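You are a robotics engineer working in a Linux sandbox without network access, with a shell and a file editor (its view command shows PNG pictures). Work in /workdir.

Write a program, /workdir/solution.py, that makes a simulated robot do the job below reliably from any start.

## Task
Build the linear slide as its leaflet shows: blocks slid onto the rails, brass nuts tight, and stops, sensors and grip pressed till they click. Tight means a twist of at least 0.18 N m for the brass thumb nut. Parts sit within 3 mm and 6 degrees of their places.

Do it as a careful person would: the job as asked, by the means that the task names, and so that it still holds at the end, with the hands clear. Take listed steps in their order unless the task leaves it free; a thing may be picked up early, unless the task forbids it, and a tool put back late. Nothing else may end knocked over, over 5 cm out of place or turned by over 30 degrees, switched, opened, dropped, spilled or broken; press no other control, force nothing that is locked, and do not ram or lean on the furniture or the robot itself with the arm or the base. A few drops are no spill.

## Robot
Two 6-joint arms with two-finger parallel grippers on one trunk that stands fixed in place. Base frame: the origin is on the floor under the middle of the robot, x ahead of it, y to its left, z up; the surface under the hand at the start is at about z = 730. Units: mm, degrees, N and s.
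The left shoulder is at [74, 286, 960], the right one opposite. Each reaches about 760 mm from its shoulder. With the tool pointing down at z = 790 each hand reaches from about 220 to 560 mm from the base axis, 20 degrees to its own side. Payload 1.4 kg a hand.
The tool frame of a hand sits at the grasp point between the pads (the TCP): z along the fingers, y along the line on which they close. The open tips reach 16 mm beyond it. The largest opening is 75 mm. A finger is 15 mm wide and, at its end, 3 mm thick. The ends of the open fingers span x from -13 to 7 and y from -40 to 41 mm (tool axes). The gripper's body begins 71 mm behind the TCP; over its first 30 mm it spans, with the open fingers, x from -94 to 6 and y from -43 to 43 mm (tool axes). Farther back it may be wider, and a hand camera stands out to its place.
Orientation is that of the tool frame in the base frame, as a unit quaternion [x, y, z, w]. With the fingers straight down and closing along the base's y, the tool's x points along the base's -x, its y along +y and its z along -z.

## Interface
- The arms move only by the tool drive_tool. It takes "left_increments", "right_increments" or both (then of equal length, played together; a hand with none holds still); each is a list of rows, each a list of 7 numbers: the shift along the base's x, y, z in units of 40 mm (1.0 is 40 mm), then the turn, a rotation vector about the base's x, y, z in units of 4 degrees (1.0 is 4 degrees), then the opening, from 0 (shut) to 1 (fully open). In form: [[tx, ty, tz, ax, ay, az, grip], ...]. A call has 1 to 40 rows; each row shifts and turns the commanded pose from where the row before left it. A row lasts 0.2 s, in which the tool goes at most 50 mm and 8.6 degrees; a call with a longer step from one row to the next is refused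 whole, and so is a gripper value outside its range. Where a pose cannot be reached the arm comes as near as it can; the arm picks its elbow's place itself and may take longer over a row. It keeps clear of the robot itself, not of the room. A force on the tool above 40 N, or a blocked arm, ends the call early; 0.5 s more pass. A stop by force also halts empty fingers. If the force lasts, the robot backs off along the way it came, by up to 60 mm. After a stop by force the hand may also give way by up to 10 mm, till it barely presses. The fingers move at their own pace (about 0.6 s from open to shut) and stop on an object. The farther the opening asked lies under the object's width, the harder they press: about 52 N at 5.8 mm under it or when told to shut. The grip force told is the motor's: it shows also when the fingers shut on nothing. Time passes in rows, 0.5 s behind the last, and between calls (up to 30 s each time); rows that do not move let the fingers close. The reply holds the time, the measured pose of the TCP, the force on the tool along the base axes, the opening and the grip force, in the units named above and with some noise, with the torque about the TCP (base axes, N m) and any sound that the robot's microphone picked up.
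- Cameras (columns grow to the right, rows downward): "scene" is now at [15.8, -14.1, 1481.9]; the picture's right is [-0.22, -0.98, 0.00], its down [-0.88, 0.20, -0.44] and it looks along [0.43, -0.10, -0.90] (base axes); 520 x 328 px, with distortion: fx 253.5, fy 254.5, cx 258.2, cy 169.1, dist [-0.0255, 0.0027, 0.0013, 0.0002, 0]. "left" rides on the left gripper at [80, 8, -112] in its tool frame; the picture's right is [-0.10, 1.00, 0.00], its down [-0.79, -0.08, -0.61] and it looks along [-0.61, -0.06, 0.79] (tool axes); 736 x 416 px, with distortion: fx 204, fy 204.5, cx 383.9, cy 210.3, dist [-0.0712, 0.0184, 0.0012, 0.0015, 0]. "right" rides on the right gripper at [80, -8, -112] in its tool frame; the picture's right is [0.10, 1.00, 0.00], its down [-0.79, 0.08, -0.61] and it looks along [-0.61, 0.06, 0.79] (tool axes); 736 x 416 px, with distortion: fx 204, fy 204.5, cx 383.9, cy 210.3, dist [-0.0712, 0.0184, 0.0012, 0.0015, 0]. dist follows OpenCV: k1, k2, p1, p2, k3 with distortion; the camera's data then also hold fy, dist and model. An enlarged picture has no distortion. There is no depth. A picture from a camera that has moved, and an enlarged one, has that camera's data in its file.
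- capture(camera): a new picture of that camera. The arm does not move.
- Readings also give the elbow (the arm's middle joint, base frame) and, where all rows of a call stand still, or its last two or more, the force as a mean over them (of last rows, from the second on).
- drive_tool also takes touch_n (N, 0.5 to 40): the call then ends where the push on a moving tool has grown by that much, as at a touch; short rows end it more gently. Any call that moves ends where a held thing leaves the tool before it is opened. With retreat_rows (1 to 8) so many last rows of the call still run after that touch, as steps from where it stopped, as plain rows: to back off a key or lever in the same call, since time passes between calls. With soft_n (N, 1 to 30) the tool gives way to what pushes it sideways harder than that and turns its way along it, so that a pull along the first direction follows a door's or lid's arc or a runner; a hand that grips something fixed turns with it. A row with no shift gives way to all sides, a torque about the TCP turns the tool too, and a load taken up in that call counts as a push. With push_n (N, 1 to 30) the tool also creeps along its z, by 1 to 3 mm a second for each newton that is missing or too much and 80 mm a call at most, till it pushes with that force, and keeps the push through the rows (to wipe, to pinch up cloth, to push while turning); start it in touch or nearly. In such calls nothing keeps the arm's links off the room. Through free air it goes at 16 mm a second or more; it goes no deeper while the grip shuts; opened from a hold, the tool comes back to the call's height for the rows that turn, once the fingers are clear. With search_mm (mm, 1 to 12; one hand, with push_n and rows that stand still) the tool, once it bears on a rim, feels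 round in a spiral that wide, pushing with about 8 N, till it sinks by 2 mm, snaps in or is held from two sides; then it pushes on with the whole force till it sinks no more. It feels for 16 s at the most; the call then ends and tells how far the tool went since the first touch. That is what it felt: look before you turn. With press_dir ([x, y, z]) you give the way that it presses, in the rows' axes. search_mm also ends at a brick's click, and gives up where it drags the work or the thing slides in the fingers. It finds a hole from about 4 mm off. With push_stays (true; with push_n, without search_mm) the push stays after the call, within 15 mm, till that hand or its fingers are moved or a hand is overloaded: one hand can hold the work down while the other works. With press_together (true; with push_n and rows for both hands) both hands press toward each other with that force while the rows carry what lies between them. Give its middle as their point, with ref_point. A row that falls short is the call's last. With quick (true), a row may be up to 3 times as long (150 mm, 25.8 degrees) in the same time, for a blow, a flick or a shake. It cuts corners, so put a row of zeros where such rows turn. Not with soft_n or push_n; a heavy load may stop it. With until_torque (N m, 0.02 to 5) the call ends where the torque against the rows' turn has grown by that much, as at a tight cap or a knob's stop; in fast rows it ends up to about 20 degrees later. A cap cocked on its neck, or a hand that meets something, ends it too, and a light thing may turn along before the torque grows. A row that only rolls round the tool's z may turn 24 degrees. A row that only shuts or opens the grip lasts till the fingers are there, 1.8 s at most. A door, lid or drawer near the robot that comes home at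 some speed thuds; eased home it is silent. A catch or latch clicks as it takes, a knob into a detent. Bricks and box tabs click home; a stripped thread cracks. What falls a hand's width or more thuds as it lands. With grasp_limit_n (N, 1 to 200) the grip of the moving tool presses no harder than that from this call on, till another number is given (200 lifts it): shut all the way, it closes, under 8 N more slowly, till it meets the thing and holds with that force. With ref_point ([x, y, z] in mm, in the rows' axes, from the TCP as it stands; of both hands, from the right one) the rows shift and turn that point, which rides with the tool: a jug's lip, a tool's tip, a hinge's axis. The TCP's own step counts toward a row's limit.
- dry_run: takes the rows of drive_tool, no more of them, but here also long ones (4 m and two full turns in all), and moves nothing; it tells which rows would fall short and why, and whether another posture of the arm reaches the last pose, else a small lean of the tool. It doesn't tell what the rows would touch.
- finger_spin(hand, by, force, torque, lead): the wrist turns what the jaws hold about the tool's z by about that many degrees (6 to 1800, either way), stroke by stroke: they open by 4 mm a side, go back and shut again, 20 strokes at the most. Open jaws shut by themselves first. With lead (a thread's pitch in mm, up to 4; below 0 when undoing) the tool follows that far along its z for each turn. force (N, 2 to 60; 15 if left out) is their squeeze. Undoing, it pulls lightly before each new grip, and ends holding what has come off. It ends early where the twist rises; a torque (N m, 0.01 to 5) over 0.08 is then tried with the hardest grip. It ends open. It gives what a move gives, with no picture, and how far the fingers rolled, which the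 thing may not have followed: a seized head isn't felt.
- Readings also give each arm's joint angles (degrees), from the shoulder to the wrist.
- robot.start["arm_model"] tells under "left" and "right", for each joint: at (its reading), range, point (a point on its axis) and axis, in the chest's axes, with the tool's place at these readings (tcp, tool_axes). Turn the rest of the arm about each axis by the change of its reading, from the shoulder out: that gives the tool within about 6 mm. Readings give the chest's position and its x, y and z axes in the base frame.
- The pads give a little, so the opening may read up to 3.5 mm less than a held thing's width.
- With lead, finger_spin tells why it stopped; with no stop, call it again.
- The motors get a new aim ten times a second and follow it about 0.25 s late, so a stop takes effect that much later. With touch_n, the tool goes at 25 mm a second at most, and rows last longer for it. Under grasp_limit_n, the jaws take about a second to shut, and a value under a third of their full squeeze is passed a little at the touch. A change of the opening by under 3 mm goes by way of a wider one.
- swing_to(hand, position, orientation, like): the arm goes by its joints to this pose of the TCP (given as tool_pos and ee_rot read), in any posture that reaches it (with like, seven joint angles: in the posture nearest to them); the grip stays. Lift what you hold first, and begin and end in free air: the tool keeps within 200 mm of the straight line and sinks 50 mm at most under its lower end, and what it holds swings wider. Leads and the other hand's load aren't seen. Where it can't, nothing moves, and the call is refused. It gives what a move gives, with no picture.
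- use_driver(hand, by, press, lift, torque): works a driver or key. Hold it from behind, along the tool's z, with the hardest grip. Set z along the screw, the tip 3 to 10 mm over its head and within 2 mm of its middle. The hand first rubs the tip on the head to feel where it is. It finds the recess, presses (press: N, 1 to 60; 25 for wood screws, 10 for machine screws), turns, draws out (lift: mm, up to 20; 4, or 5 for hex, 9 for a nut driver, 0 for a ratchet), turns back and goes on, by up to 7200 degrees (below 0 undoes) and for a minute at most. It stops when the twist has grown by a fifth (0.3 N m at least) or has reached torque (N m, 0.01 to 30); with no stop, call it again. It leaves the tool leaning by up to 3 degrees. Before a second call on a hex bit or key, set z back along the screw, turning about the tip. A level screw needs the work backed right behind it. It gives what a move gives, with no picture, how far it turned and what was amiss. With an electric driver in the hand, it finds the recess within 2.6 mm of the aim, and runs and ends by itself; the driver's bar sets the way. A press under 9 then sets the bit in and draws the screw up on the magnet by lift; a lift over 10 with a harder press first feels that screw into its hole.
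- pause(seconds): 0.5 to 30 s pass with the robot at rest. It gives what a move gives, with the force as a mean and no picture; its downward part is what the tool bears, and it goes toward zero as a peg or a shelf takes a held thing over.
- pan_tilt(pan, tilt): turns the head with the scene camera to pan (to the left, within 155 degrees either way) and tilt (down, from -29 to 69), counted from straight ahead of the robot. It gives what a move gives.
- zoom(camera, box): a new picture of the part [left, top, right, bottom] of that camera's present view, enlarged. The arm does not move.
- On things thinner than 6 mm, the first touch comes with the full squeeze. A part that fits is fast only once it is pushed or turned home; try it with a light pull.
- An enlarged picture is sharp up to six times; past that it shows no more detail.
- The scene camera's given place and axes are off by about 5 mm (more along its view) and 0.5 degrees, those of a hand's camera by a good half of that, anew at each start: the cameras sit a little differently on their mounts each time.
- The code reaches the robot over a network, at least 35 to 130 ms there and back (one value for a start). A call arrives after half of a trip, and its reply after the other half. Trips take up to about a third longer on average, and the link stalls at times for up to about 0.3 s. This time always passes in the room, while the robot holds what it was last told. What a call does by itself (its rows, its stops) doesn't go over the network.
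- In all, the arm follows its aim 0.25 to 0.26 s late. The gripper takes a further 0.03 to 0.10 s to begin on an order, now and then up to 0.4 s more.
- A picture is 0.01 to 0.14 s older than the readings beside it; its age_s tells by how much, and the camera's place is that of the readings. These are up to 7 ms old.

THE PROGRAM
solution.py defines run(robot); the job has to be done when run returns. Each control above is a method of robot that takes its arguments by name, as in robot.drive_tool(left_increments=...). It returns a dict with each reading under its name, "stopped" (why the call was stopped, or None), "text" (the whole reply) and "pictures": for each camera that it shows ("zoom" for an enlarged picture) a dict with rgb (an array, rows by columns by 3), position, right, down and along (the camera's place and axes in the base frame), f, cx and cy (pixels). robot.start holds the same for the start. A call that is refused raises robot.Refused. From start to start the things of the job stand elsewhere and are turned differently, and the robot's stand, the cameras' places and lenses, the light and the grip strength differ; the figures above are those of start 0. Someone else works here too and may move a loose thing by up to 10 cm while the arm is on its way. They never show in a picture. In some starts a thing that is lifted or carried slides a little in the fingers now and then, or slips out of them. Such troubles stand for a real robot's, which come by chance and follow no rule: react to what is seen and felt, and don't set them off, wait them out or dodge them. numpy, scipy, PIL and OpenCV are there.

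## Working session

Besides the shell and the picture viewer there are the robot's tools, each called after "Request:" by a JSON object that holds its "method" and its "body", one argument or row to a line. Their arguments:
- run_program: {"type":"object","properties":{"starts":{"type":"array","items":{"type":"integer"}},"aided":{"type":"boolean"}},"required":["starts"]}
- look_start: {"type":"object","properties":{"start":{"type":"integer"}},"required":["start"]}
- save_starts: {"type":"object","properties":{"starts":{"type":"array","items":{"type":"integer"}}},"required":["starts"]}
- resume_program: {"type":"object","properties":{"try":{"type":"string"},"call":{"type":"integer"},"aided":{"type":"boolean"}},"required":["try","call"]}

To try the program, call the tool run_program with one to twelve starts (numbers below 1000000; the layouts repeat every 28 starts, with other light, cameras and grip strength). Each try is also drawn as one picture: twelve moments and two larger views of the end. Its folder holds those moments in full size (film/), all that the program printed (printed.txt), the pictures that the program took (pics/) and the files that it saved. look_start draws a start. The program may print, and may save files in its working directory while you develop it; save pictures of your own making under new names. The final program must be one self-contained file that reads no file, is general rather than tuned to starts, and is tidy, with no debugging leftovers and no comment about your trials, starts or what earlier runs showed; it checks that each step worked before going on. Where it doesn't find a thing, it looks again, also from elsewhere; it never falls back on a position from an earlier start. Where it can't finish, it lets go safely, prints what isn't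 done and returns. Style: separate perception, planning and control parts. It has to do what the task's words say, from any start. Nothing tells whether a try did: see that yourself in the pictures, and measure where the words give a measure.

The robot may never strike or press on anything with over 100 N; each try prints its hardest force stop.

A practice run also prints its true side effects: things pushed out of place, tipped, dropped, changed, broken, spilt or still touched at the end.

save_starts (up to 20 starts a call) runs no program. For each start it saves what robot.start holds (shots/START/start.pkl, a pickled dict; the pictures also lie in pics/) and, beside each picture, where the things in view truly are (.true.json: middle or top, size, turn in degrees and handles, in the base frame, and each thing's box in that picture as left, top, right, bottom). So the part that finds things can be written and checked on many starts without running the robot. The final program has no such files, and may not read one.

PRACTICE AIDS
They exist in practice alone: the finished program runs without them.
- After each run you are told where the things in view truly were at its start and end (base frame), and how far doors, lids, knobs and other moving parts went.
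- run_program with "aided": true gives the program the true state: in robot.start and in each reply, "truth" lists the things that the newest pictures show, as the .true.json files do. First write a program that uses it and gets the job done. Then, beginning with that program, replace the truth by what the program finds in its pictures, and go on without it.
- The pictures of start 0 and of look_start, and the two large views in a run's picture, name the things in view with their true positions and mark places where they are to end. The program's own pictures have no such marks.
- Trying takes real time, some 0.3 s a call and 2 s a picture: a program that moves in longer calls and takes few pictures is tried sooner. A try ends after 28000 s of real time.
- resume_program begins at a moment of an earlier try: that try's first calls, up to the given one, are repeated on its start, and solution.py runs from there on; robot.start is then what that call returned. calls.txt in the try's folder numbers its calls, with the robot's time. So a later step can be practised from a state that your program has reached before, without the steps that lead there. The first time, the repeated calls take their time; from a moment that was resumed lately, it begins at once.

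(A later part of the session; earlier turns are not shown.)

```bash
cd /workdir && cat src/p1_shapes.py src/p2_kinds.py
```

```text
# ---------------------------------------------------------------------------------------------------
# Models of the parts and of the gripper
# ---------------------------------------------------------------------------------------------------

UNSEEN = (0, 0)


def rectangle(length, width, z, x=0.0, y=0.0):
    return np.array([[x + a * length / 2, y + b * width / 2, z] for a, b in ((-1, -1), (1, -1), (1, 1), (-1, 1))])


def section(x, width, low, high):
    return np.array([[x, -width / 2, low], [x, width / 2, low], [x, width / 2, high], [x, -width / 2, high]])


def circle(radius, z, x=0.0, y=0.0, count=16):
    a = np.arange(count) * 2 * math.pi / count
    return np.column_stack([x + radius * np.cos(a), y + radius * np.sin(a), np.full(count, float(z))])


class Shape:
    """Convex solids, which hide what is behind them, and sampled edges, which are looked for in pictures.

    An edge sample holds a point, a tangent, the normals of its two faces, the length that it stands for,
    and how well it shows as an outline and as a crease. A solid's tint tells whether it has the colour
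    by which its part is found (1), may have it (0), or has another (-1).
    """

    def __init__(self):
        self.edges = np.zeros((0, 15))
        self.barrels, self.solids, self.patches = [], [], []
        self.corners = np.zeros((0, 3))
        self.tint = 1

    def tinted(self, tint):
        self.tint = tint
        return self

    def patch(self, corners, tint):
        self.patches.append((corners, tint))
        return self

    def _edge(self, points, tangents, first, second, length, outline, crease):
        columns = [np.broadcast_to(c, (len(points), 3))
                   for c in (points, tangents, first, second, (length, outline, crease))]
        self.edges = np.vstack([self.edges, np.hstack(columns)])

    def line(self, a, b, first=UP, second=UP, outline=1.0, crease=1.0):
        a, b = np.asarray(a, float), np.asarray(b, float)
        length = norm(b - a)
        count = int(length / (1.2 if length > 100 else 0.6) + 0.01)
        if count > 0 and max(outline, crease) > 0:
            t = (np.arange(count)[:, None] + 0.5) / count
            self._edge(a + t * (b - a), unit(b - a), first, second, length / count, outline, crease)
        return self

    def ring(self, radius, z, x=0.0, y=0.0, below=(0, 1), above=(0, 1), outline=1.0, crease=1.0):
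        """A circular edge; its faces' normals are given as (outward, upward)."""
        count = 12 * math.ceil(radius * 0.85)
        out = circle(1, 0, count=count)
        self._edge(out * radius + (x, y, z), np.cross(UP, out), out * below[0] + UP * below[1],
                   out * above[0] + UP * above[1], 2 * math.pi * radius / count, outline, crease)
        return self

    def prism(self, low, high, foot=(0.3, 0.3), sides=(0.6, 0.2), top=(1.0, 0.8)):
        """The convex solid between two polygons, with weights (outline, crease) for its three kinds of edges."""
        low, high = np.asarray(low, float), np.asarray(high, float)
        corners = np.vstack([low, high])
        middle, after = corners.mean(0), np.roll(np.arange(len(low)), -1)
        anchors = np.vstack([(low + high + low[after] + high[after]) / 4, low[:1], high[:1]])
        normals = unit(np.vstack([np.cross(high[after] - low, high - low[after]),
                                  [np.cross(p[1] - p[0], p[2] - p[0]) for p in (low, high)]]))
        normals *= np.sign(np.sum(normals * (anchors - middle), 1))[:, None]
        self.solids.append((normals, np.sum(normals * anchors, 1), middle,
                            np.linalg.norm(corners - middle, axis=1).max()))
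        self.corners = np.vstack([self.corners, corners])
        for i, j in enumerate(after):
            self.line(low[i], low[j], normals[i], normals[-2], *foot)
            self.line(high[i], high[j], normals[i], normals[-1], *top)
            self.line(low[j], high[j], normals[i], normals[j], *sides)
        return self.patch(corners, self.tint)

    def bulk(self, low, high):
        return self.prism(low, high, UNSEEN, UNSEEN, UNSEEN)

    def lathe(self, profile, x=0.0, y=0.0, foot=(0.3, 0.3), outline=1.0, crease=0.5):
        """A round solid about an upright axis; the profile lists (radius, z) upwards."""
        steps = list(zip(profile, profile[1:]))
        normals = [(0, -1)] + [unit((b[1] - a[1], a[0] - b[0])) for a, b in steps] + [(0, 1)]
        for i, (radius, z) in enumerate(profile):
            self.ring(radius, z, x, y, normals[i], normals[i + 1], *(foot if i == 0 else (outline, crease)))
        for a, b in steps:
            self.bulk(circle(*a, x, y, 12), circle(*b, x, y, 12))
            if a[0] == b[0]:
                self.barrels.append((x, y, a[0], a[1], b[1], outline))
        return self

    def seen_edges(self, eye):
        """Points, tangents, lengths and weights of the edges that face an eye in the shape's frame."""
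        e = self.edges
        sight = unit(eye - e[:, :3])
        first, second = np.sum(sight * e[:, 6:9], 1), np.sum(sight * e[:, 9:12], 1)
        weight = np.where(np.minimum(first, second) > 0, e[:, 14], e[:, 13]) * (np.maximum(first, second) > 0.1)
        parts = [np.column_stack([e[:, :6], e[:, 12], weight])[weight > 0]]
        for x, y, radius, low, high, outline in self.barrels:
            distance = math.hypot(eye[0] - x, eye[1] - y)
            if distance > radius * 1.2:
                z = np.arange(low + 0.3, high, 0.6)
                for side in (-1, 1):
                    a = math.atan2(eye[1] - y, eye[0] - x) + side * math.acos(radius / distance)
                    rows = np.tile([x + radius * math.cos(a), y + radius * math.sin(a), 0, 0, 0, 1, 0.6, outline],
                                   (len(z), 1))
                    rows[:, 2] = z
                    parts.append(rows)
        return np.vstack(parts)

    def hides(self, eye, points, grow):
        """Which sight lines from the eye to the points pass through the shape, grown by some mm."""
        hidden = np.zeros(len(points), bool)
        sight = points - eye
        length = np.linalg.norm(sight, axis=1) + 1e-9
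        for normals, offsets, middle, radius in self.solids:
            ahead = sight @ (middle - eye) / length
            miss = norm(middle - eye) ** 2 - ahead ** 2 + (ahead - np.clip(ahead, 0, length)) ** 2
            near = np.flatnonzero(miss < (radius + 2 * max(grow, 0)) ** 2)
            if len(near):
                rate = sight[near] @ normals.T
                t = (offsets + grow - normals @ eye) / np.where(np.abs(rate) < 1e-9, 1e-9, rate)
                enter, leave = np.where(rate < 0, t, 0).max(1), np.where(rate >= 0, t, 1).min(1)
                hidden[near] |= np.maximum(enter, 0) < np.minimum(leave, 1)
        return hidden


SIGNS = (-1, 1)
CORNERS = list(itertools.product(SIGNS, SIGNS))
BED_TOP, RAIL_Y, RAIL_HEIGHT, BLOCK_X, BLOCK_HEIGHT, TABLE_TOP, STOP_X = 14.0, 36.0, 14.0, 28.2, 22.0, 8.0, 86.0
HOLDER_TOP, HOLDER_HOLES = 25.4, (-78.0, -26.0, 26.0, 78.0)
PIN_LENGTH, RIDE, PITCH = 22.0, 2.0, 1.0
# Where along the bed a block is set down, and where the nose of its rail has entered it.
ENTRY_X, NOSE_X = 134.0, 128.0
# Twists in N m. Both lie well above the 0.18 that is asked for, as the wrist's friction is only roughly known.
TWIST_AIM, TWIST_LEAST = 0.38, 0.28


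def bed_shape(pin=11.0, pin_r=2.4, scale_pin=11.0, tab=8.2, tab_l=15.0, tab_w=7.0, plate=12.0):
    top = BED_TOP
    shape = Shape().prism(rectangle(330, 170, top - plate), rectangle(330, 170, top), foot=(0.2, 0.2), top=(1, 0.5))
    shape.tinted(0)
    for a, b in CORNERS:
        shape.ring(2.95, top, a * STOP_X, b * RAIL_Y)
        shape.lathe([(pin_r, top), (pin_r, top + pin - 2), (1.5, top + pin)], a * 50, b * RAIL_Y, UNSEEN, 0.7, 1)
    for a in SIGNS:
        shape.lathe([(pin_r, top), (pin_r, top + scale_pin - 2), (1.5, top + scale_pin)], a * 62, -73, UNSEEN, 0.7, 1)
        shoulder = rectangle(tab_l, tab_w, top + tab - 2, a * 50, 73)
        shape.prism(rectangle(tab_l, tab_w, top, a * 50, 73), shoulder, sides=(0.3, 0))
        shape.prism(shoulder, rectangle(tab_l - 2, tab_w - 2, top + tab, a * 50, 73), foot=UNSEEN)
    return shape


def rail_shape(width=16.0, flat=97.8, tip=103.0, nose_w=12.3, nose_z=11.0, hole=2.9):
    shape = Shape().prism(rectangle(2 * flat, width, 12), rectangle(2 * flat, width, RAIL_HEIGHT), UNSEEN, UNSEEN)
    shape.tinted(0).bulk(rectangle(2 * flat, width, 0), rectangle(2 * flat, width, 12))
    for a in SIGNS:
        shape.ring(hole, RAIL_HEIGHT, a * 50).ring(hole, RAIL_HEIGHT, a * STOP_X)
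        shape.bulk(section(a * flat, width, 0, RAIL_HEIGHT), section(a * tip, nose_w, 0, nose_z))
        slope = unit((a * (RAIL_HEIGHT - nose_z), 0, tip - flat))
        shape.line((a * tip, -nose_w / 2, nose_z), (a * tip, nose_w / 2, nose_z), slope, slope)
        for b in SIGNS:
            shape.line((a * flat, b * width / 2, RAIL_HEIGHT), (a * tip, b * nose_w / 2, nose_z), slope, slope)
    return shape


def block_shape(length=56.0, width=34.0, steel=20.1, stud=2.8, tip=2.0, top=42.0, bevel=1.0, slot_w=17.2, slot_z=12.6,
                lip=4.0, neck=13.0):
    shape = Shape().tinted(0).prism(rectangle(length, width, 0), rectangle(length, width, BLOCK_HEIGHT), UNSEEN)
    shape.patch(rectangle(2 * steel, width, BLOCK_HEIGHT), -1)
    for a in SIGNS:
        end, out = a * length / 2, (a, 0, 0)
        shape.patch(np.vstack([section(x, width, 0, BLOCK_HEIGHT) for x in (end, a * steel)]), 1)
        shape.line((a * steel, -width / 2, BLOCK_HEIGHT), (a * steel, width / 2, BLOCK_HEIGHT))
        shape.line((end, -slot_w / 2, slot_z), (end, slot_w / 2, slot_z), out, out)
        for b in SIGNS:
            outline = [(slot_w, slot_z), (slot_w, lip), (neck, lip), (neck, 0), (width, 0)]
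            for (w0, z0), (w1, z1) in zip(outline, outline[1:]):
                shape.line((end, b * w0 / 2, z0), (end, b * w1 / 2, z1), out, out, 0, 0.3 if z0 else 0.8)
            side = (0, b, 0)
            shape.line((a * steel, b * width / 2, 0), (a * steel, b * width / 2, BLOCK_HEIGHT), side, side, 0, 0.5)
            shape.line((a * steel, b * width / 2, 0), (end, b * width / 2, 0), side, side, 0, 0.5)
    return shape.lathe([(stud, BLOCK_HEIGHT), (stud, top - bevel), (tip, top)], foot=UNSEEN, outline=0.6)


def table_shape(length=110.0, width=108.0, hole=3.85, post=7.0, tip=5.7, top=36.0, bevel=2.0):
    shape = Shape().prism(rectangle(length, width, 6), rectangle(length, width, TABLE_TOP), UNSEEN, UNSEEN)
    shape.tinted(0).bulk(rectangle(length, width, 0), rectangle(length, width, 6))
    for a, b in CORNERS:
        shape.ring(hole, TABLE_TOP, a * BLOCK_X, b * RAIL_Y, crease=2.0)
    return shape.lathe([(post, TABLE_TOP), (post, top - bevel), (tip, top)], foot=UNSEEN, outline=0.6)


def bar_shape(length=144.0, width=16.0, height=14.0, hole=2.9):
    shape = Shape().prism(rectangle(length, width, 0), rectangle(length, width, height), (0.5, 0.5), top=(1, 0.4))
    return shape.ring(hole, height, 62).ring(hole, height, -62)


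def nut_shape(radius=12.7, rim=12.2, low=5.0, top=15.0, bevel=0.8, hole=3.15, hub=7.0):
    shape = Shape().tinted(0).lathe([(hub, 0), (hub, low)], foot=(0.7, 0.7), outline=0.5, crease=0)
    shape.lathe([(radius, low), (radius, top - bevel), (rim, top)], foot=(0.5, 0.5))
    shape.ring(hole, top).ring(hole, 0, below=(0, -1), above=(0, -1))
    return shape.patch(circle(rim, top), 1).patch(circle(rim, low), 1)


def stop_shape(pin=2.5, tip=1.7, point=1.5, head=11.9, neck=22.0, bevel=2.5, rim=10.5, top=38.0):
    shape = Shape().tinted(-1).lathe([(tip, 0), (pin, point), (pin, neck)], foot=(0.5, 0.5), outline=0.7, crease=0.2)
    return shape.tinted(1).lathe([(head, neck), (head, top - bevel), (rim, top)], foot=(1, 0.6), crease=0.3)


def grip_shape(radius=12.9, shoulder=20.0, rim=9.0, top=26.0):
    shape = Shape().lathe([(radius, 0), (radius, shoulder), (rim, top)], foot=(0.3, 0.3), crease=0.2)
    return shape.ring(7.5, 0, below=(0, -1), above=(0, -1), crease=0.5)


def sensor_shape(length=28.0, width=16.0, top=25.4, lamp=2.5, lamp_z=26.0):
    return Shape().prism(rectangle(length, width, 0), rectangle(length, width, top), (0.6, 0.6)).ring(lamp, lamp_z)


def holder_shape():
    shape = Shape().prism(rectangle(190, 40, 0), rectangle(190, 40, HOLDER_TOP))
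    for x in HOLDER_HOLES:
        shape.ring(3.35, HOLDER_TOP, x, crease=2.0)
    return shape


def box(length, width, low, high, x=0.0, y=0.0):
    """A volume: its middle, its half sizes, and the radius by which it is widened sideways."""
    return np.array([x, y, (low + high) / 2, length / 2, width / 2, (high - low) / 2, 0])


def drum(radius, low, high, x=0.0, y=0.0):
    return np.array([x, y, (low + high) / 2, 0, 0, (high - low) / 2, radius])


class Hold:
    """A way to pinch a part: where, across which of its axes (None: any) and how wide, and how awkward it is.

    A rough hold leaves the part's turn to chance, so it only serves to move the part to another place on the mat.
    """

    def __init__(self, centre, axis, width, cost=0.0, rough=False):
        self.centre, self.axis, self.width, self.cost, self.rough = np.array(centre, float), axis, width, cost, rough


class Kind:
    """A sort of thing. It looks the same after a turn by 1/folds of a circle about its z; round things have 0 folds."""

    def __init__(self, name, count, colours, folds, shape, volumes, holds=(), tumbles=(), weight=0.0):
        self.name, self.count, self.colours, self.folds = name, count, colours.split(), folds
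        self.shape, self.volumes, self.holds, self.weight = shape, volumes, holds, weight
        self.middle = volumes[0][:3]
        self.size = 2 * np.linalg.norm(shape.corners - self.middle, axis=1).max()
        self.balls = np.pad(np.vstack([shape.edges[::12, :3], shape.corners[::2]]), ((0, 0), (0, 1)))
        self.rests = [self.resting(R) for R in (np.eye(3), *tumbles)]

    def resting(self, R):
        """The pose with this rotation that lies on z = 0 with its middle over the origin."""
        middle = R @ self.middle
        return pose((-middle[0], -middle[1], -(self.shape.corners @ R[2]).min()), R)

    def yaws(self, rest, step):
        """The turns about the upright, so many degrees apart, by which a resting pose looks different."""
        period = 360 if abs(rest[2, 2]) < 0.99 else 360 // self.folds if self.folds else 1
        return np.arange(0, period, step) * DEG


ON_SIDE, ON_END, ON_HEAD = rot_x(90 * DEG), rot_y(90 * DEG), rot_y(180 * DEG)

BED = Kind("bed", 1, "dark", 1, bed_shape(),
           [box(330, 170, 0, BED_TOP)] + [drum(2.5, 0, 25, a * 50, b * RAIL_Y) for a, b in CORNERS]
           + [drum(2.5, 0, 25, a * 62, -73) for a in SIGNS] + [box(15, 7, 0, 22.5, a * 50, 73) for a in SIGNS])
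HOLDER = Kind("holder", 1, "wood", 2, holder_shape(), [box(190, 40, 0, HOLDER_TOP)])
RAIL = Kind("rail", 2, "light steel", 2, rail_shape(), [box(206, 16, 0, RAIL_HEIGHT)],
            [Hold((x, 0, 11), "y", 16, (x / 30) ** 2) for x in (0, -20, 20, -40, 40, -65, 65)], weight=3.0)
BLOCK = Kind("block", 4, "green", 2, block_shape(), [box(56, 34, 0, BLOCK_HEIGHT), drum(3, 22, 42)],
             [Hold((0, 0, 14), "y", 34), Hold((0, 0, 14), "x", 56, 1), Hold((0, 0, 33), None, 5.6, 4)],
             [ON_SIDE, ON_END, rot_x(127 * DEG)], weight=1.2)
STOP = Kind("stop", 4, "red", 0, stop_shape(), [drum(12, PIN_LENGTH, 38), drum(2.5, 0, PIN_LENGTH)],
            [Hold((0, 0, 32.5), "y", 24), Hold((0, 0, 27.5), "y", 24, 0.5)], [ON_END, ON_HEAD, rot_y(66 * DEG)])
TABLE = Kind("table", 1, "light steel", 2, table_shape(), [box(110, 108, 0, TABLE_TOP), drum(7, 8, 36)],
             [Hold((0, 0, 24), None, 14)], weight=2.5)
NUT = Kind("nut", 4, "yellow", 0, nut_shape(), [drum(13, 0, 15)],
           [Hold((0, 0, 11.5), "y", 25.5), Hold((0, 0, 7.5), "y", 25.5, 1)], [ON_END, ON_HEAD])
GRIP = Kind("grip", 1, "grey dim dark", 0, grip_shape(), [drum(13, 0, 26)],
            [Hold((0, 0, 13), "y", 26)], [ON_END, ON_HEAD])
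BLUE, YELLOW = (Kind(colour + " sensor", 1, colour, 2, sensor_shape(), [box(28, 16, 0, 25.4)],
                     [Hold((0, 0, 16), "x", 28), Hold((0, 0, 16), "y", 16, 0.3), Hold((0, 0, 20.5), "x", 28, 0.8),
                      Hold((0, 4.5, 20.5), "x", 28, 2), Hold((0, 0, 14), None, 32, 2, rough=True)],
                     [ON_SIDE, ON_END, ON_HEAD]) for colour in ("blue", "yellow"))
BAR = Kind("scale bar", 1, "light steel", 1, bar_shape(), [box(144, 16, 0, 14)],
           [Hold((x, 0, 11), "y", 16, (x / 40) ** 2) for x in (0, -22, 22, -45, 45)])
PART_KINDS = (TABLE, RAIL, BAR, BLOCK, STOP, YELLOW, NUT, BLUE, GRIP)

FULL_OPENING = 75.0
PINCH, TIP = np.array([-1.0, 0.0, 11.0]), np.array([0.0, 0.0, 16.0])
# A finger in sections along the tool's z: z, x of its far edge, its thickness at its near and at its far edge.
FINGER = np.array([[16.0, -5.7, 2.7, 2.7], [7.5, -14.3, 4.2, 3.2], [-11.3, -27.4, 7.6, 5.5], [-26.5, -35.5, 13.9, 8.0],
                   [-45.0, -66.0, 20.0, 12.0], [-56.0, -100.0, 23.5, 20.0], [-67.0, -100.0, 23.5, 23.5]])
FINGER_NEAR = 5.2


@functools.lru_cache(None)
def gripper_shape(opening):
    shape = Shape().bulk(rectangle(106, 130, -62, -44), rectangle(106, 130, -92, -44))
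    shape.bulk(rectangle(70, 70, -92, -44), rectangle(70, 70, -220, -44))
    for a in SIGNS:
        y = opening / 2
        cuts = [np.array([[FINGER_NEAR, y, z], [FINGER_NEAR, y + thick, z], [far, y + thin, z], [far, y, z]])
                * (1, a, 1) for z, far, thick, thin in FINGER]
        for low, high in zip(cuts, cuts[1:]):
            shape.bulk(low, high)
        for low, high in zip(cuts[:3], cuts[1:]):
            shape.line(low[1], high[1], (1, 0, 0), (1, 0, 0)).line(low[3], high[3], (0, -a, 0), (0, -a, 0))
        shape.line(cuts[0][0], cuts[0][1], (1, 0, 0), (1, 0, 0), 3, 3)
        shape.line(cuts[0][0], cuts[0][3], (0, -a, 0), (0, -a, 0))
    return shape


@functools.lru_cache(None)
def gripper_balls(opening):
    """Balls (x, y, z, radius) that cover the gripper's surface; all but the fingers' ends carry a margin."""
    balls = [(80, 0, -112, 22), (30, 0, -112, 12), (-44, 0, -125, 38), (-44, 0, -170, 45)]
    balls += [(x, y, -80, 14) for x in (-88, -44, 0) for y in (-38, 0, 38)]
    for z in (16, 12, 7.5, 2, -4, -11, -18, -26, -35, -45, -51, -56, -66):
        far, thick, thin = (np.interp(-z, -FINGER[:, 0], FINGER[:, i]) for i in (1, 2, 3))
        spots = [*np.linspace((FINGER_NEAR, thick), (far, thin), 3 if z > 0 else 4), (far, 0), (FINGER_NEAR, 0)]
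        balls += [(x, a * (opening / 2 + y), z, max(-z / 10 - 2, 0)) for x, y in spots for a in SIGNS]
    return np.array(balls)


COARSE_BALLS = np.array([(-10, 0, -5, 38), (-25, 0, -55, 55), (-75, 0, -65, 55), (60, 0, -112, 60), (-44, 0, -150, 85)])
SIGHT_BALLS = np.linspace((80, 0, -112, 0), (*PINCH, 18), 12)


@functools.lru_cache(None)
def guard_balls(opening):
    """Balls about the gripper that the robot's own controller keeps off its trunk."""
    balls = [(86, 0, -123, 32), (-44, 0, -110, 58), (-44, 0, -170, 43)]
    for a in SIGNS:
        finger = [(x, a * (opening / 2 + y), z, 17) for x, y, z in ((4, 23.5, -59), (-91, 23.5, -59), (4, 1.5, 10.5))]
        balls += [ball for ends in itertools.combinations(finger, 2) for ball in np.linspace(*ends, 5)]
    return np.array(balls)
```

```bash
cd /workdir && cat src/p4_find.py
```

```text
# ---------------------------------------------------------------------------------------------------
# Perception: finding things
# ---------------------------------------------------------------------------------------------------

MAT_RGB = np.array([92.0, 108.0, 95.0])
ROBOT = Kind("robot", 1, "", 1, Shape().bulk(rectangle(312, 890, 792), rectangle(312, 890, 858)),
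             [box(300, 876, 798, 853)] + [drum(49, 840, 1000, 60, a * 300) for a in SIGNS])


class Thing(Body):
    """A thing in the room. A part is fitted once it sits in its place in the slide."""

    def __init__(self, kind, at, score=1.0):
        super().__init__(kind.shape, at)
        self.kind, self.score, self.fitted = kind, score, False

    @property
    def middle(self):
        return apply(self.pose, self.kind.middle)

    @property
    def top(self):
        return apply(self.pose, self.shape.corners)[:, 2].max()

    def covers(self, point):
        """Whether a point lies over or under the thing."""
        return self.distance(np.r_[point[:2], self.middle[2]]) < 0

    def gaps(self, tools, balls):
        """For each pose of a tool the least distance of its balls from the thing."""
        return (self.distance(apply_all(tools, balls[:, :3])) - balls[:, 3]).min(1)

    def distance(self, points):
        """Signed distance of points from the thing."""
        local = apply(inv(self.pose), points)
        nearest = np.inf
        for volume in self.kind.volumes:
            beyond = np.abs(local - volume[:3]) - volume[3:6]
            x, y, z = beyond[..., 0], beyond[..., 1], beyond[..., 2]
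            flat = np.hypot(np.maximum(x, 0), np.maximum(y, 0)) + np.minimum(np.maximum(x, y), 0) - volume[6]
            nearest = np.minimum(nearest, np.hypot(np.maximum(flat, 0), np.maximum(z, 0))
                                 + np.minimum(np.maximum(flat, z), 0))
        return nearest


TRUNK = Thing(ROBOT, np.eye(4))


class World:
    """What is known of the room."""

    def __init__(self):
        self.bed = self.holder = self.leaflet = self.outline = None
        self.parts = []

    def things(self, without=None):
        return [t for t in (self.bed, self.holder, self.leaflet, *self.parts) if t is not None and t is not without]

    def loose(self, kind=None):
        return [part for part in self.parts if not part.fitted and kind in (None, part.kind)]

    def fitted(self, kind=None):
        return [part for part in self.parts if part.fitted and kind in (None, part.kind)]

    def carriage(self):
        return [part for part in self.fitted() if part.kind in (BLOCK, TABLE, NUT, GRIP)]

    def along(self, part):
        """A part's place along the bed."""
        return apply(inv(self.bed.pose), part.middle)[0]

    def with_rider(self, part):
        """A block with its nut, or the table with its grip."""
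        riders = self.fitted(NUT if part.kind is BLOCK else GRIP)
        return [part] + [rider for rider in riders if norm((rider.middle - part.middle)[:2]) < 10]

    def run_along(self, block, x, y=None):
        """Notes where on its rail a block stands."""
        y = apply(inv(self.bed.pose), block.middle)[1] if y is None else y
        spot = apply(self.bed.pose, (x, math.copysign(np.clip(abs(y), RAIL_Y - 0.6, RAIL_Y + 0.6), y), 0))
        for part in self.with_rider(block):
            part.pose = shifted(part.pose, (spot - part.middle) * (1, 1, 0))

    def missing(self, kind):
        return kind.count - sum(thing.kind is kind for thing in self.things())

    def on_mat(self, point):
        """How far a point lies within the mat's outline."""
        return cv2.pointPolygonTest(self.outline, (float(point[0]), float(point[1])), True)

    def ground(self, point):
        """The height of the firm, flat surface at a place."""
        level = MAT_Z
        for thing in (self.bed, self.holder, *self.fitted(TABLE)):
            if thing is not None and thing.covers(point):
                level = max(level, thing.middle[2] + thing.kind.volumes[0][5])
        return level


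def locate_part(view, part, others, about, cov):
    """As locate. A long part fits fairly well anywhere along itself, so other places along it are tried too."""
    best = locate(view, [part], others, about, cov)
    for x in (36, -36, 12, -12, 24, -24, 48, -48, 60, -60) if part.kind in (RAIL, BAR) else ():
        if 0.4 < best.support < 0.92:
            shift = pose(part.pose[:3, 0] * x)
            fit = locate(view, [part.moved(shift)], others, about, cov)
            fit.motion = fit.motion @ shift
            best = fit if fit.good(best.support + 0.04) else best
    return best


def settled(part, world):
    """The resting pose into which a part that was let go will have tipped."""
    up, rests = part.pose[2, :3], []
    for rest in part.kind.rests:
        spins = [math.atan2(up[1], up[0]) - math.atan2(rest[2, 1], rest[2, 0])] if not part.kind.folds else (0, math.pi)
        rests += [rot_z(spin) @ rest[2, :3] for spin in spins]
    below = part.pose[:3, :3] @ max(rests, key=lambda rest: rest @ up)
    at = turned(part.pose, unit(np.cross(below, UP)) * math.acos(min(below[2], 1)), part.middle)
    return raised(at, world.ground(part.middle) - apply(at, part.shape.corners)[:, 2].min())


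def stitch(wide, tiles, box_, zoom):
    """One large view of a box of a wide view, from enlarged tiles of it."""
    size = (int((box_[2] - box_[0]) * zoom), int((box_[3] - box_[1]) * zoom))
    focal, centre = wide.focal[0] * zoom, (wide.centre - box_[:2]) * zoom
    grid = np.stack(np.meshgrid(np.arange(size[0]), np.arange(size[1])), -1).astype(np.float32)
    rays = np.dstack([(grid - centre) / focal, np.ones(size[::-1])]) * 1000
    coarse = cv2.remap(wide.rgb, wide.pixels(rays).astype(np.float32), None, cv2.INTER_LINEAR).astype(np.float32)
    total, weight = coarse * 1e-3, np.full(size[::-1], 1e-3, np.float32)
    to_rays = np.linalg.inv([[focal, 0, centre[0]], [0, focal, centre[1]], [0, 0, 1]])
    for tile in tiles:
        lens = np.array([[tile.focal[0], 0, tile.centre[0]], [0, tile.focal[1], tile.centre[1]], [0, 0, 1]])
        warp = lens @ tile.told[:3, :3].T @ wide.told[:3, :3] @ to_rays
        ramps = [np.minimum(np.arange(n), np.arange(n)[::-1]).clip(1, 20) - 1.0 for n in (tile.height, tile.width)]
        image, share = (cv2.warpPerspective(a.astype(np.float32), warp, size, flags=mode | cv2.WARP_INVERSE_MAP)
                        for a, mode in ((tile.rgb, cv2.INTER_CUBIC), (np.outer(*ramps), cv2.INTER_LINEAR)))
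        if np.any(share > 0):
            total += image * share[..., None] * np.median(coarse[share > 0] / np.maximum(image[share > 0], 1))
            weight += share
    right, down, along, position = wide.told[:3].T
    return View({"rgb": np.clip(total / weight[..., None], 0, 255), "f": focal, "cx": centre[0], "cy": centre[1],
                 "right": right, "down": down, "along": along, "position": position})


def colour_masks(view):
    """Classes of colour, judged against the green mat so that light and colour cast do not matter."""
    image = cv2.GaussianBlur(view.rgb.astype(np.float32), (0, 0), 0.8) + 2
    r, g, b = np.moveaxis(image, 2, 0)
    greenish = (np.abs(g / np.sqrt(r * b) - 1.18) < 0.085) & (r < 1.42 * b) & (b < 1.42 * r) & (g > 55) & (g < 195)
    if greenish.mean() > 0.02:
        r, g, b = np.moveaxis(image * (MAT_RGB / np.median(image[greenish], 0)).astype(np.float32), 2, 0)
    level = (r + g + b) / MAT_RGB.sum()
    neutral = (g < 1.05 * b) & (b < 1.45 * r) & (r < 1.15 * g)
    return {"red": (r > 1.55 * g) & (r > 1.55 * b) & (g < 1.45 * b),
            "yellow": (g > 1.45 * b) & (r > 0.95 * g) & (r < 1.55 * g) & (g - b > 1.2 * (r - g)),
            "wood": (r > 1.17 * g) & (r < 1.6 * g) & (g > 1.2 * b) & (g - b < 1.6 * (r - g)),
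            "blue": (b > 1.6 * r) & (b > 1.3 * g),
            "green": (g > 1.45 * r) & (g > 1.35 * b),
            "steel": (level > 0.7) & (g < 1.1 * r) & (g < 1.08 * b) & (r < 1.12 * b) & (b < 1.3 * r),
            "light": (r > 1.25 * MAT_RGB[0]) & (g < 1.11 * r) & (r < 1.12 * b),
            "white": r > 1.75 * MAT_RGB[0],
            "dark": (level < 0.72) & (g < 1.06 * b) & (b < 1.45 * r) & (r < 1.3 * g) | (level < 0.4),
            "dim": neutral & (level < 1.0) | (level < 0.6),
            "grey": neutral & (level < 1.45) | (level < 0.6),
            "mat": (g > 1.08 * r) & (g > 1.06 * b) & (g < 1.45 * r) & (level > 0.5)}


def blobs(mask, least):
    """The pixels of each patch of a mask with at least so many of them, the largest first."""
    _, labels, stats, _ = cv2.connectedComponentsWithStats(mask.astype(np.uint8), connectivity=4)
    for i in np.argsort(-stats[1:, 4]) + 1:
        x, y, w, h, area = stats[i]
        if area >= least:
            yield np.argwhere(labels[y:y + h, x:x + w] == i)[:, ::-1] + (x, y)


def fill(image, pixels, value):
    hull = cv2.convexHull(np.round(np.clip(pixels, -3000, 5000) * 16).astype(np.int32))
    cv2.fillConvexPoly(image, hull, value, shift=4)


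def silhouette(view, body):
    image = np.zeros((view.height, view.width), np.uint8)
    for corners, _ in body.shape.patches:
        fill(image, view.project(apply(body.pose, corners)), 1)
    return cv2.dilate(image, np.ones((5, 5))) > 0


def coarse_spots(view):
    """The points of the mat's plane, or points far off, at every sixth pixel."""
    grid = np.stack(np.meshgrid(np.arange(0, view.width, 6), np.arange(0, view.height, 6)), -1) + 2.5
    rays, eye = unit(view.rays(grid)), view.pose[:3, 3]
    return (eye + rays * (MAT_Z - eye[2]) / np.minimum(rays[:, 2:], -0.03)).reshape(*grid.shape[:2], 3)


def hidden_by(view, bodies):
    """Where bodies, which may reach behind the camera, hide the mat."""
    spots = coarse_spots(view)
    hidden = np.zeros(spots.shape[:2], np.uint8)
    for body in bodies:
        back = inv(body.pose)
        hidden |= body.shape.hides(apply(back, view.pose[:3, 3]), apply(back, spots.reshape(-1, 3)),
                                   body.blur).reshape(hidden.shape)
    return cv2.resize(hidden * 255, None, fx=6, fy=6)[:view.height, :view.width] > 0


def mat_outline(view):
    """The mat's outline on the floor plan, from the large green patches of a view."""
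    mask = cv2.morphologyEx(colour_masks(view)["mat"].astype(np.uint8), cv2.MORPH_OPEN, np.ones((5, 5)))
    found = list(blobs(mask, 0.08 * max(mask.sum(), 2000)))
    if not found:
        return None
    spots = view.on_level(np.vstack(found)[::7], MAT_Z)[:, :2]
    under_robot = spots[spots[:, 0] < 215] - (70, 0)
    return cv2.convexHull(np.vstack([spots, under_robot]).astype(np.float32))


def over_mat(view, world, margin):
    """Where a view looks at the mat, at least a margin inside of its outline."""
    spots = coarse_spots(view)
    inside = np.array([[world.on_mat(spot) for spot in row] for row in spots], np.float32)
    return cv2.resize(inside, None, fx=6, fy=6)[:view.height, :view.width] > margin


def find_leaflet(view, world):
    """The leaflet's board, by the line on which the largest white patch over the mat stands."""
    over, masks = over_mat(view, world, 5), colour_masks(view)
    pale = (view.rgb[..., 2] > 1.3 * np.median(view.rgb[masks["mat"]][:, 2])) & ~masks["mat"]
    for pixels in blobs(pale & over, 0.04 * over.sum()):
        spots = view.on_level(pixels[::3], MAT_Z)[:, :2]
        spots = spots[np.argsort(spots[:, 0])]
        foot = spots[np.unique(np.round(spots[:, 1] / 4), return_index=True)[1]]
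        lines = [(a, unit(b - a)) for a, b in zip(foot, foot[25:])]
        near = [np.abs((foot - a) @ (d[1], -d[0])) < 3 for a, d in lines]
        if near and max(n.sum() for n in near) > 45:
            foot = foot[max(near, key=np.sum)]
            along, width = foot[0] - foot[-1], norm(foot[0] - foot[-1]) + 12
            shape = Shape().bulk(rectangle(width, 10, 0, y=2), rectangle(width, 10, 290, y=95))
            kind = Kind("leaflet", 1, "", 1, shape, [box(width, 200, 0, 90, y=100), box(width, 180, 90, 290, y=110)])
            return Thing(kind, flat_pose(*(foot[0] + foot[-1]) / 2, MAT_Z, math.atan2(along[1], along[0])))
    return None


def placed(view, world, kind, rest, yaw, pixel):
    """The resting pose whose middle shows at a pixel."""
    height, level = apply(rest, kind.middle)[2], MAT_Z
    if kind.size < 180:
        for rise in (47.0, BED_TOP):
            spot = view.on_level([pixel], MAT_Z + rise + height)[0]
            if abs(world.ground(spot) - MAT_Z - rise) < 6:
                level = world.ground(spot)
                break
    if kind is STOP and rest[2, 2] > 0.9 and world.holder is not None:
        hanging = MAT_Z + HOLDER_TOP - PIN_LENGTH
        if world.holder.distance(view.on_level([pixel], hanging + height)[0] - 15 * UP) < 11:
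            level = hanging
    spot = view.on_level([pixel], level + height)[0]
    return flat_pose(spot[0], spot[1], level, yaw) @ rest


def other_way_up(view, world, part, others):
    """The pose of a part that, seen from close by, clearly lies otherwise than was thought; else None."""
    def fitted(at):
        guess = Thing(kind, at)
        fit = locate(view, [guess], others, guess.middle, slack((2.5, 2.5, 1), (0.5, 0.5, 9)))
        return Thing(kind, fit.motion @ at, fit.support * fit.good(0))

    kind, pixel = part.kind, view.project(part.middle)
    least = max(fitted(part.pose).score + 0.1, 0.86)
    if len(kind.rests) == 1 or least > 0.99:
        return None
    best = max((fitted(placed(view, world, kind, rest, yaw, pixel)) for rest in kind.rests for yaw in kind.yaws(rest, 30)),
               key=lambda rival: rival.score - 0.04 * (tilt_of(rival.pose) > 0.3))
    return best.pose if best.score > least else None


class Finder:
    """Explains the coloured patches of a view by things that rest on the mat or on the bed."""

    def __init__(self, view, world, known, screens=()):
        self.view, self.world, self.masks = view, world, colour_masks(view)
        over = over_mat(view, world, 0)
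        self.masks["light"] &= over | self.masks["white"]
        self.masks["steel"] &= over
        self.others = [TRUNK, *screens]
        self.unknown = hidden_by(view, self.others)
        for mask in self.masks.values():
            mask &= ~self.unknown
        for thing in known:
            if thing is world.leaflet:
                self._blank_out(thing)
            elif thing.in_view(view):
                self._account_for(thing)

    def _blank_out(self, leaflet):
        """Ignores the leaflet's paper, and its coloured pictures but for the strip before which a part may stand."""
        paper, pictures = (hidden_by(self.view, [Body(leaflet.shape, raised(leaflet.pose, rise))]) for rise in (0, 40))
        for colour, mask in self.masks.items():
            mask &= ~(pictures if colour in ("red", "yellow", "blue", "green", "dark") else paper)
        self.unknown |= paper

    def _account_for(self, thing):
        covered = silhouette(self.view, thing)
        for colour in thing.kind.colours + GRIP.colours + (["steel"] if thing.kind is BED else RAIL.colours):
            self.masks[colour] &= ~covered
        if thing.kind.size < 100:
            self.unknown |= covered
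        self.others.append(thing)

    def find(self, wanted):
        """The best things of each kind, up to the numbers wanted. Clear cases are settled before doubtful ones."""
        found = []
        for least, colour in itertools.product((0.84, 0.66), dict.fromkeys(c for k in wanted for c in k.colours)):
            kinds = [kind for kind in wanted if colour in kind.colours]
            if any(sum(thing.kind is kind for thing in found) < wanted[kind] for kind in kinds):
                found += self._sweep(colour, kinds, least)
        found.sort(key=lambda thing: -thing.score)
        return [thing for kind, count in wanted.items() for thing in [t for t in found if t.kind is kind][:count]]

    def _sweep(self, colour, kinds, least):
        """The things with at least this score that explain the patches of one colour."""
        world = self.world
        for pixels in itertools.islice(blobs(self.masks[colour], 20), 25):
            for _ in range(4):
                pixels = pixels[self.masks[colour][pixels[:, 1], pixels[:, 0]]]
                thing = self._explain(colour, pixels, kinds) if len(pixels) >= 20 else None
                if thing is None or thing.score < least or world.on_mat(thing.middle) < -30:
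                    break
                if world.leaflet is not None and world.leaflet.distance(thing.middle) < 4:
                    break
                self._account_for(thing)
                yield thing

    def _explain(self, colour, pixels, kinds):
        view = self.view
        pixel = pixels[np.argmin(np.sum((pixels - pixels.mean(0)) ** 2, 1))]
        spot = view.on_level([pixel], MAT_Z + 20)[0]
        if self.world.on_mat(spot) < -45:
            return None
        area = len(pixels) / view.scale_at(spot) ** 2
        things = []
        for kind in kinds:
            if not 1.2 * kind.size < area < 3 * kind.size ** 2:
                continue
            for rest in kind.rests:
                guesses = []
                for yaw in self._yaws(kind, rest, pixels):
                    at = placed(view, self.world, kind, rest, yaw, pixel)
                    score, _, shift = self._match(colour, kind, at, 0.55)
                    guesses.append((score, placed(view, self.world, kind, rest, yaw, pixel + shift)))
                guesses.sort(key=lambda guess: -guess[0])
                things += [Thing(kind, at, score) for score, at in guesses[:2] if score > 0.3]
        floor = max([thing.score for thing in things], default=0) - 0.25
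        things = [self._refined(colour, thing) for thing in things if thing.score > floor]
        return max(things, key=lambda thing: thing.score, default=None)

    def _yaws(self, kind, rest, pixels):
        if kind.size < 100:
            return kind.yaws(rest, 20)
        spots = self.view.on_level(cv2.convexHull(pixels.astype(np.int32)), MAT_Z + 12)[:, :2]
        return cv2.minAreaRect(spots.astype(np.float32))[2] * DEG + kind.yaws(rest, 90)

    def _match(self, colour, kind, at, reach):
        """Agreement of a kind's colour pattern with the view, its share in sight, and its best shift in pixels."""
        view, middle = self.view, apply(at, kind.middle)
        size = kind.size * view.scale_at(middle)
        shrink = min(1.5, (50 if kind.size < 100 else 130) / size)
        half, pad = int(0.75 * size * shrink) + 5, int(reach * size * shrink)
        centre, to_camera = view.project(middle), inv(view.pose) @ at
        patches = [(apply(to_camera, corners), tint) for corners, tint in kind.shape.patches]
        paint = np.zeros((2 * half + 1,) * 2, np.uint8)
        for local, tint in sorted(patches, key=lambda patch: (patch[1] != 0, -norm(patch[0].mean(0)))):
            fill(paint, (view.pixels(local) - centre) * shrink + half, tint + 2)
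        sure = cv2.erode((paint == 3).astype(np.float32), np.ones((3, 3)))
        ring = cv2.dilate((paint > 0).astype(np.float32), np.ones((7, 7))) * (paint == 0)
        other = cv2.erode((paint == 1).astype(np.float32), np.ones((2, 2)))
        pattern = (sure / (sure.sum() + 1) - 0.6 * ring / (ring.sum() + 1) - 0.4 * other / (other.sum() + 25))
        window = np.array([[shrink, 0, half + pad - centre[0] * shrink], [0, shrink, half + pad - centre[1] * shrink]])
        x, y = np.clip(centre - (half + pad) / shrink - 2, 0, (view.width - 2, view.height - 2)).astype(int)
        crop = np.s_[y:y + int(2 * (half + pad) / shrink) + 6, x:x + int(2 * (half + pad) / shrink) + 6]
        window[:, 2] += (x * shrink, y * shrink)
        signs = np.where(self.masks[colour][crop], 1, self.unknown[crop] - 1.0).astype(np.float32)
        signs = cv2.warpAffine(signs, window, (2 * (half + pad) + 1,) * 2)
        _, score, _, (x, y) = cv2.minMaxLoc(cv2.matchTemplate(signs, pattern, cv2.TM_CCORR))
        known = signs[y:y + len(paint), x:x + len(paint)] != 0
        weight = max(np.abs(pattern)[known].sum(), 0.6 * np.abs(pattern).sum())
        return score / weight, sure[known].sum() / (sure.sum() + 1), np.array([x - pad, y - pad]) / shrink

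    def _refined(self, colour, guess):
        kind, upright = guess.kind, tilt_of(guess.pose) < 0.1
        cov = slack((1.5 + kind.size / 60,) * 2 + (0,), (0, 0, 9 if kind.size < 100 else 2))
        fit = locate_part(self.view, guess, self.others, guess.middle, cov)
        at = fit.motion @ guess.pose
        agreement, share, _ = self._match(colour, kind, at, 0)
        doubt = 0 if upright else {STOP: 0.0, GRIP: 0.2}.get(kind, 0.06)
        return Thing(kind, at, (agreement + fit.support) / 2 - doubt - max(0.65 - share, 0))


def bar_reads_forward(view, at):
    """Above 0 if the scale bar's figures, its darkest marks, lie on the side of its -y."""
    across = np.arange(-5.5, 5.6, 0.5)
    grid = np.stack(np.meshgrid(np.arange(-52, 52, 0.5), across, [14.0]), -1)[:, :, 0]
    face = cv2.remap(view.rgb, view.project(apply(at, grid)).astype(np.float32), None, cv2.INTER_LINEAR).mean(2)
    darkness = np.percentile(face, 90, axis=1) - np.percentile(face, 15, axis=1)
    return -float(darkness @ np.sign(across) / (darkness.sum() + 1e-6))


def read_layout(view, world):
    """Finds the bed, the leaflet and the holder, and corrects the view's pose so that the bed lies flat."""
    world.leaflet = find_leaflet(view, world)
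    beds = Finder(view, world, world.things()).find({BED: 1})
    if not beds:
        return False
    ways = [Thing(BED, beds[0].pose @ pose(R=rot_z(yaw))) for yaw in (0, math.pi)]
    fits = [locate(view, [bed], [], bed.middle, slack((4, 3, 7), (0.5, 0.5, 1))) for bed in ways]
    bed, fit = max(zip(ways, fits), key=lambda pair: pair[1].support)
    seen = fit.motion @ bed.pose
    world.bed = Thing(BED, flat_pose(seen[0, 3], seen[1, 3], MAT_Z, yaw_of(seen)))
    view.pose = world.bed.pose @ inv(seen) @ view.pose
    world.leaflet = find_leaflet(view, world)
    world.holder = next(iter(Finder(view, world, world.things()).find({HOLDER: 1})), None)
    return True
```

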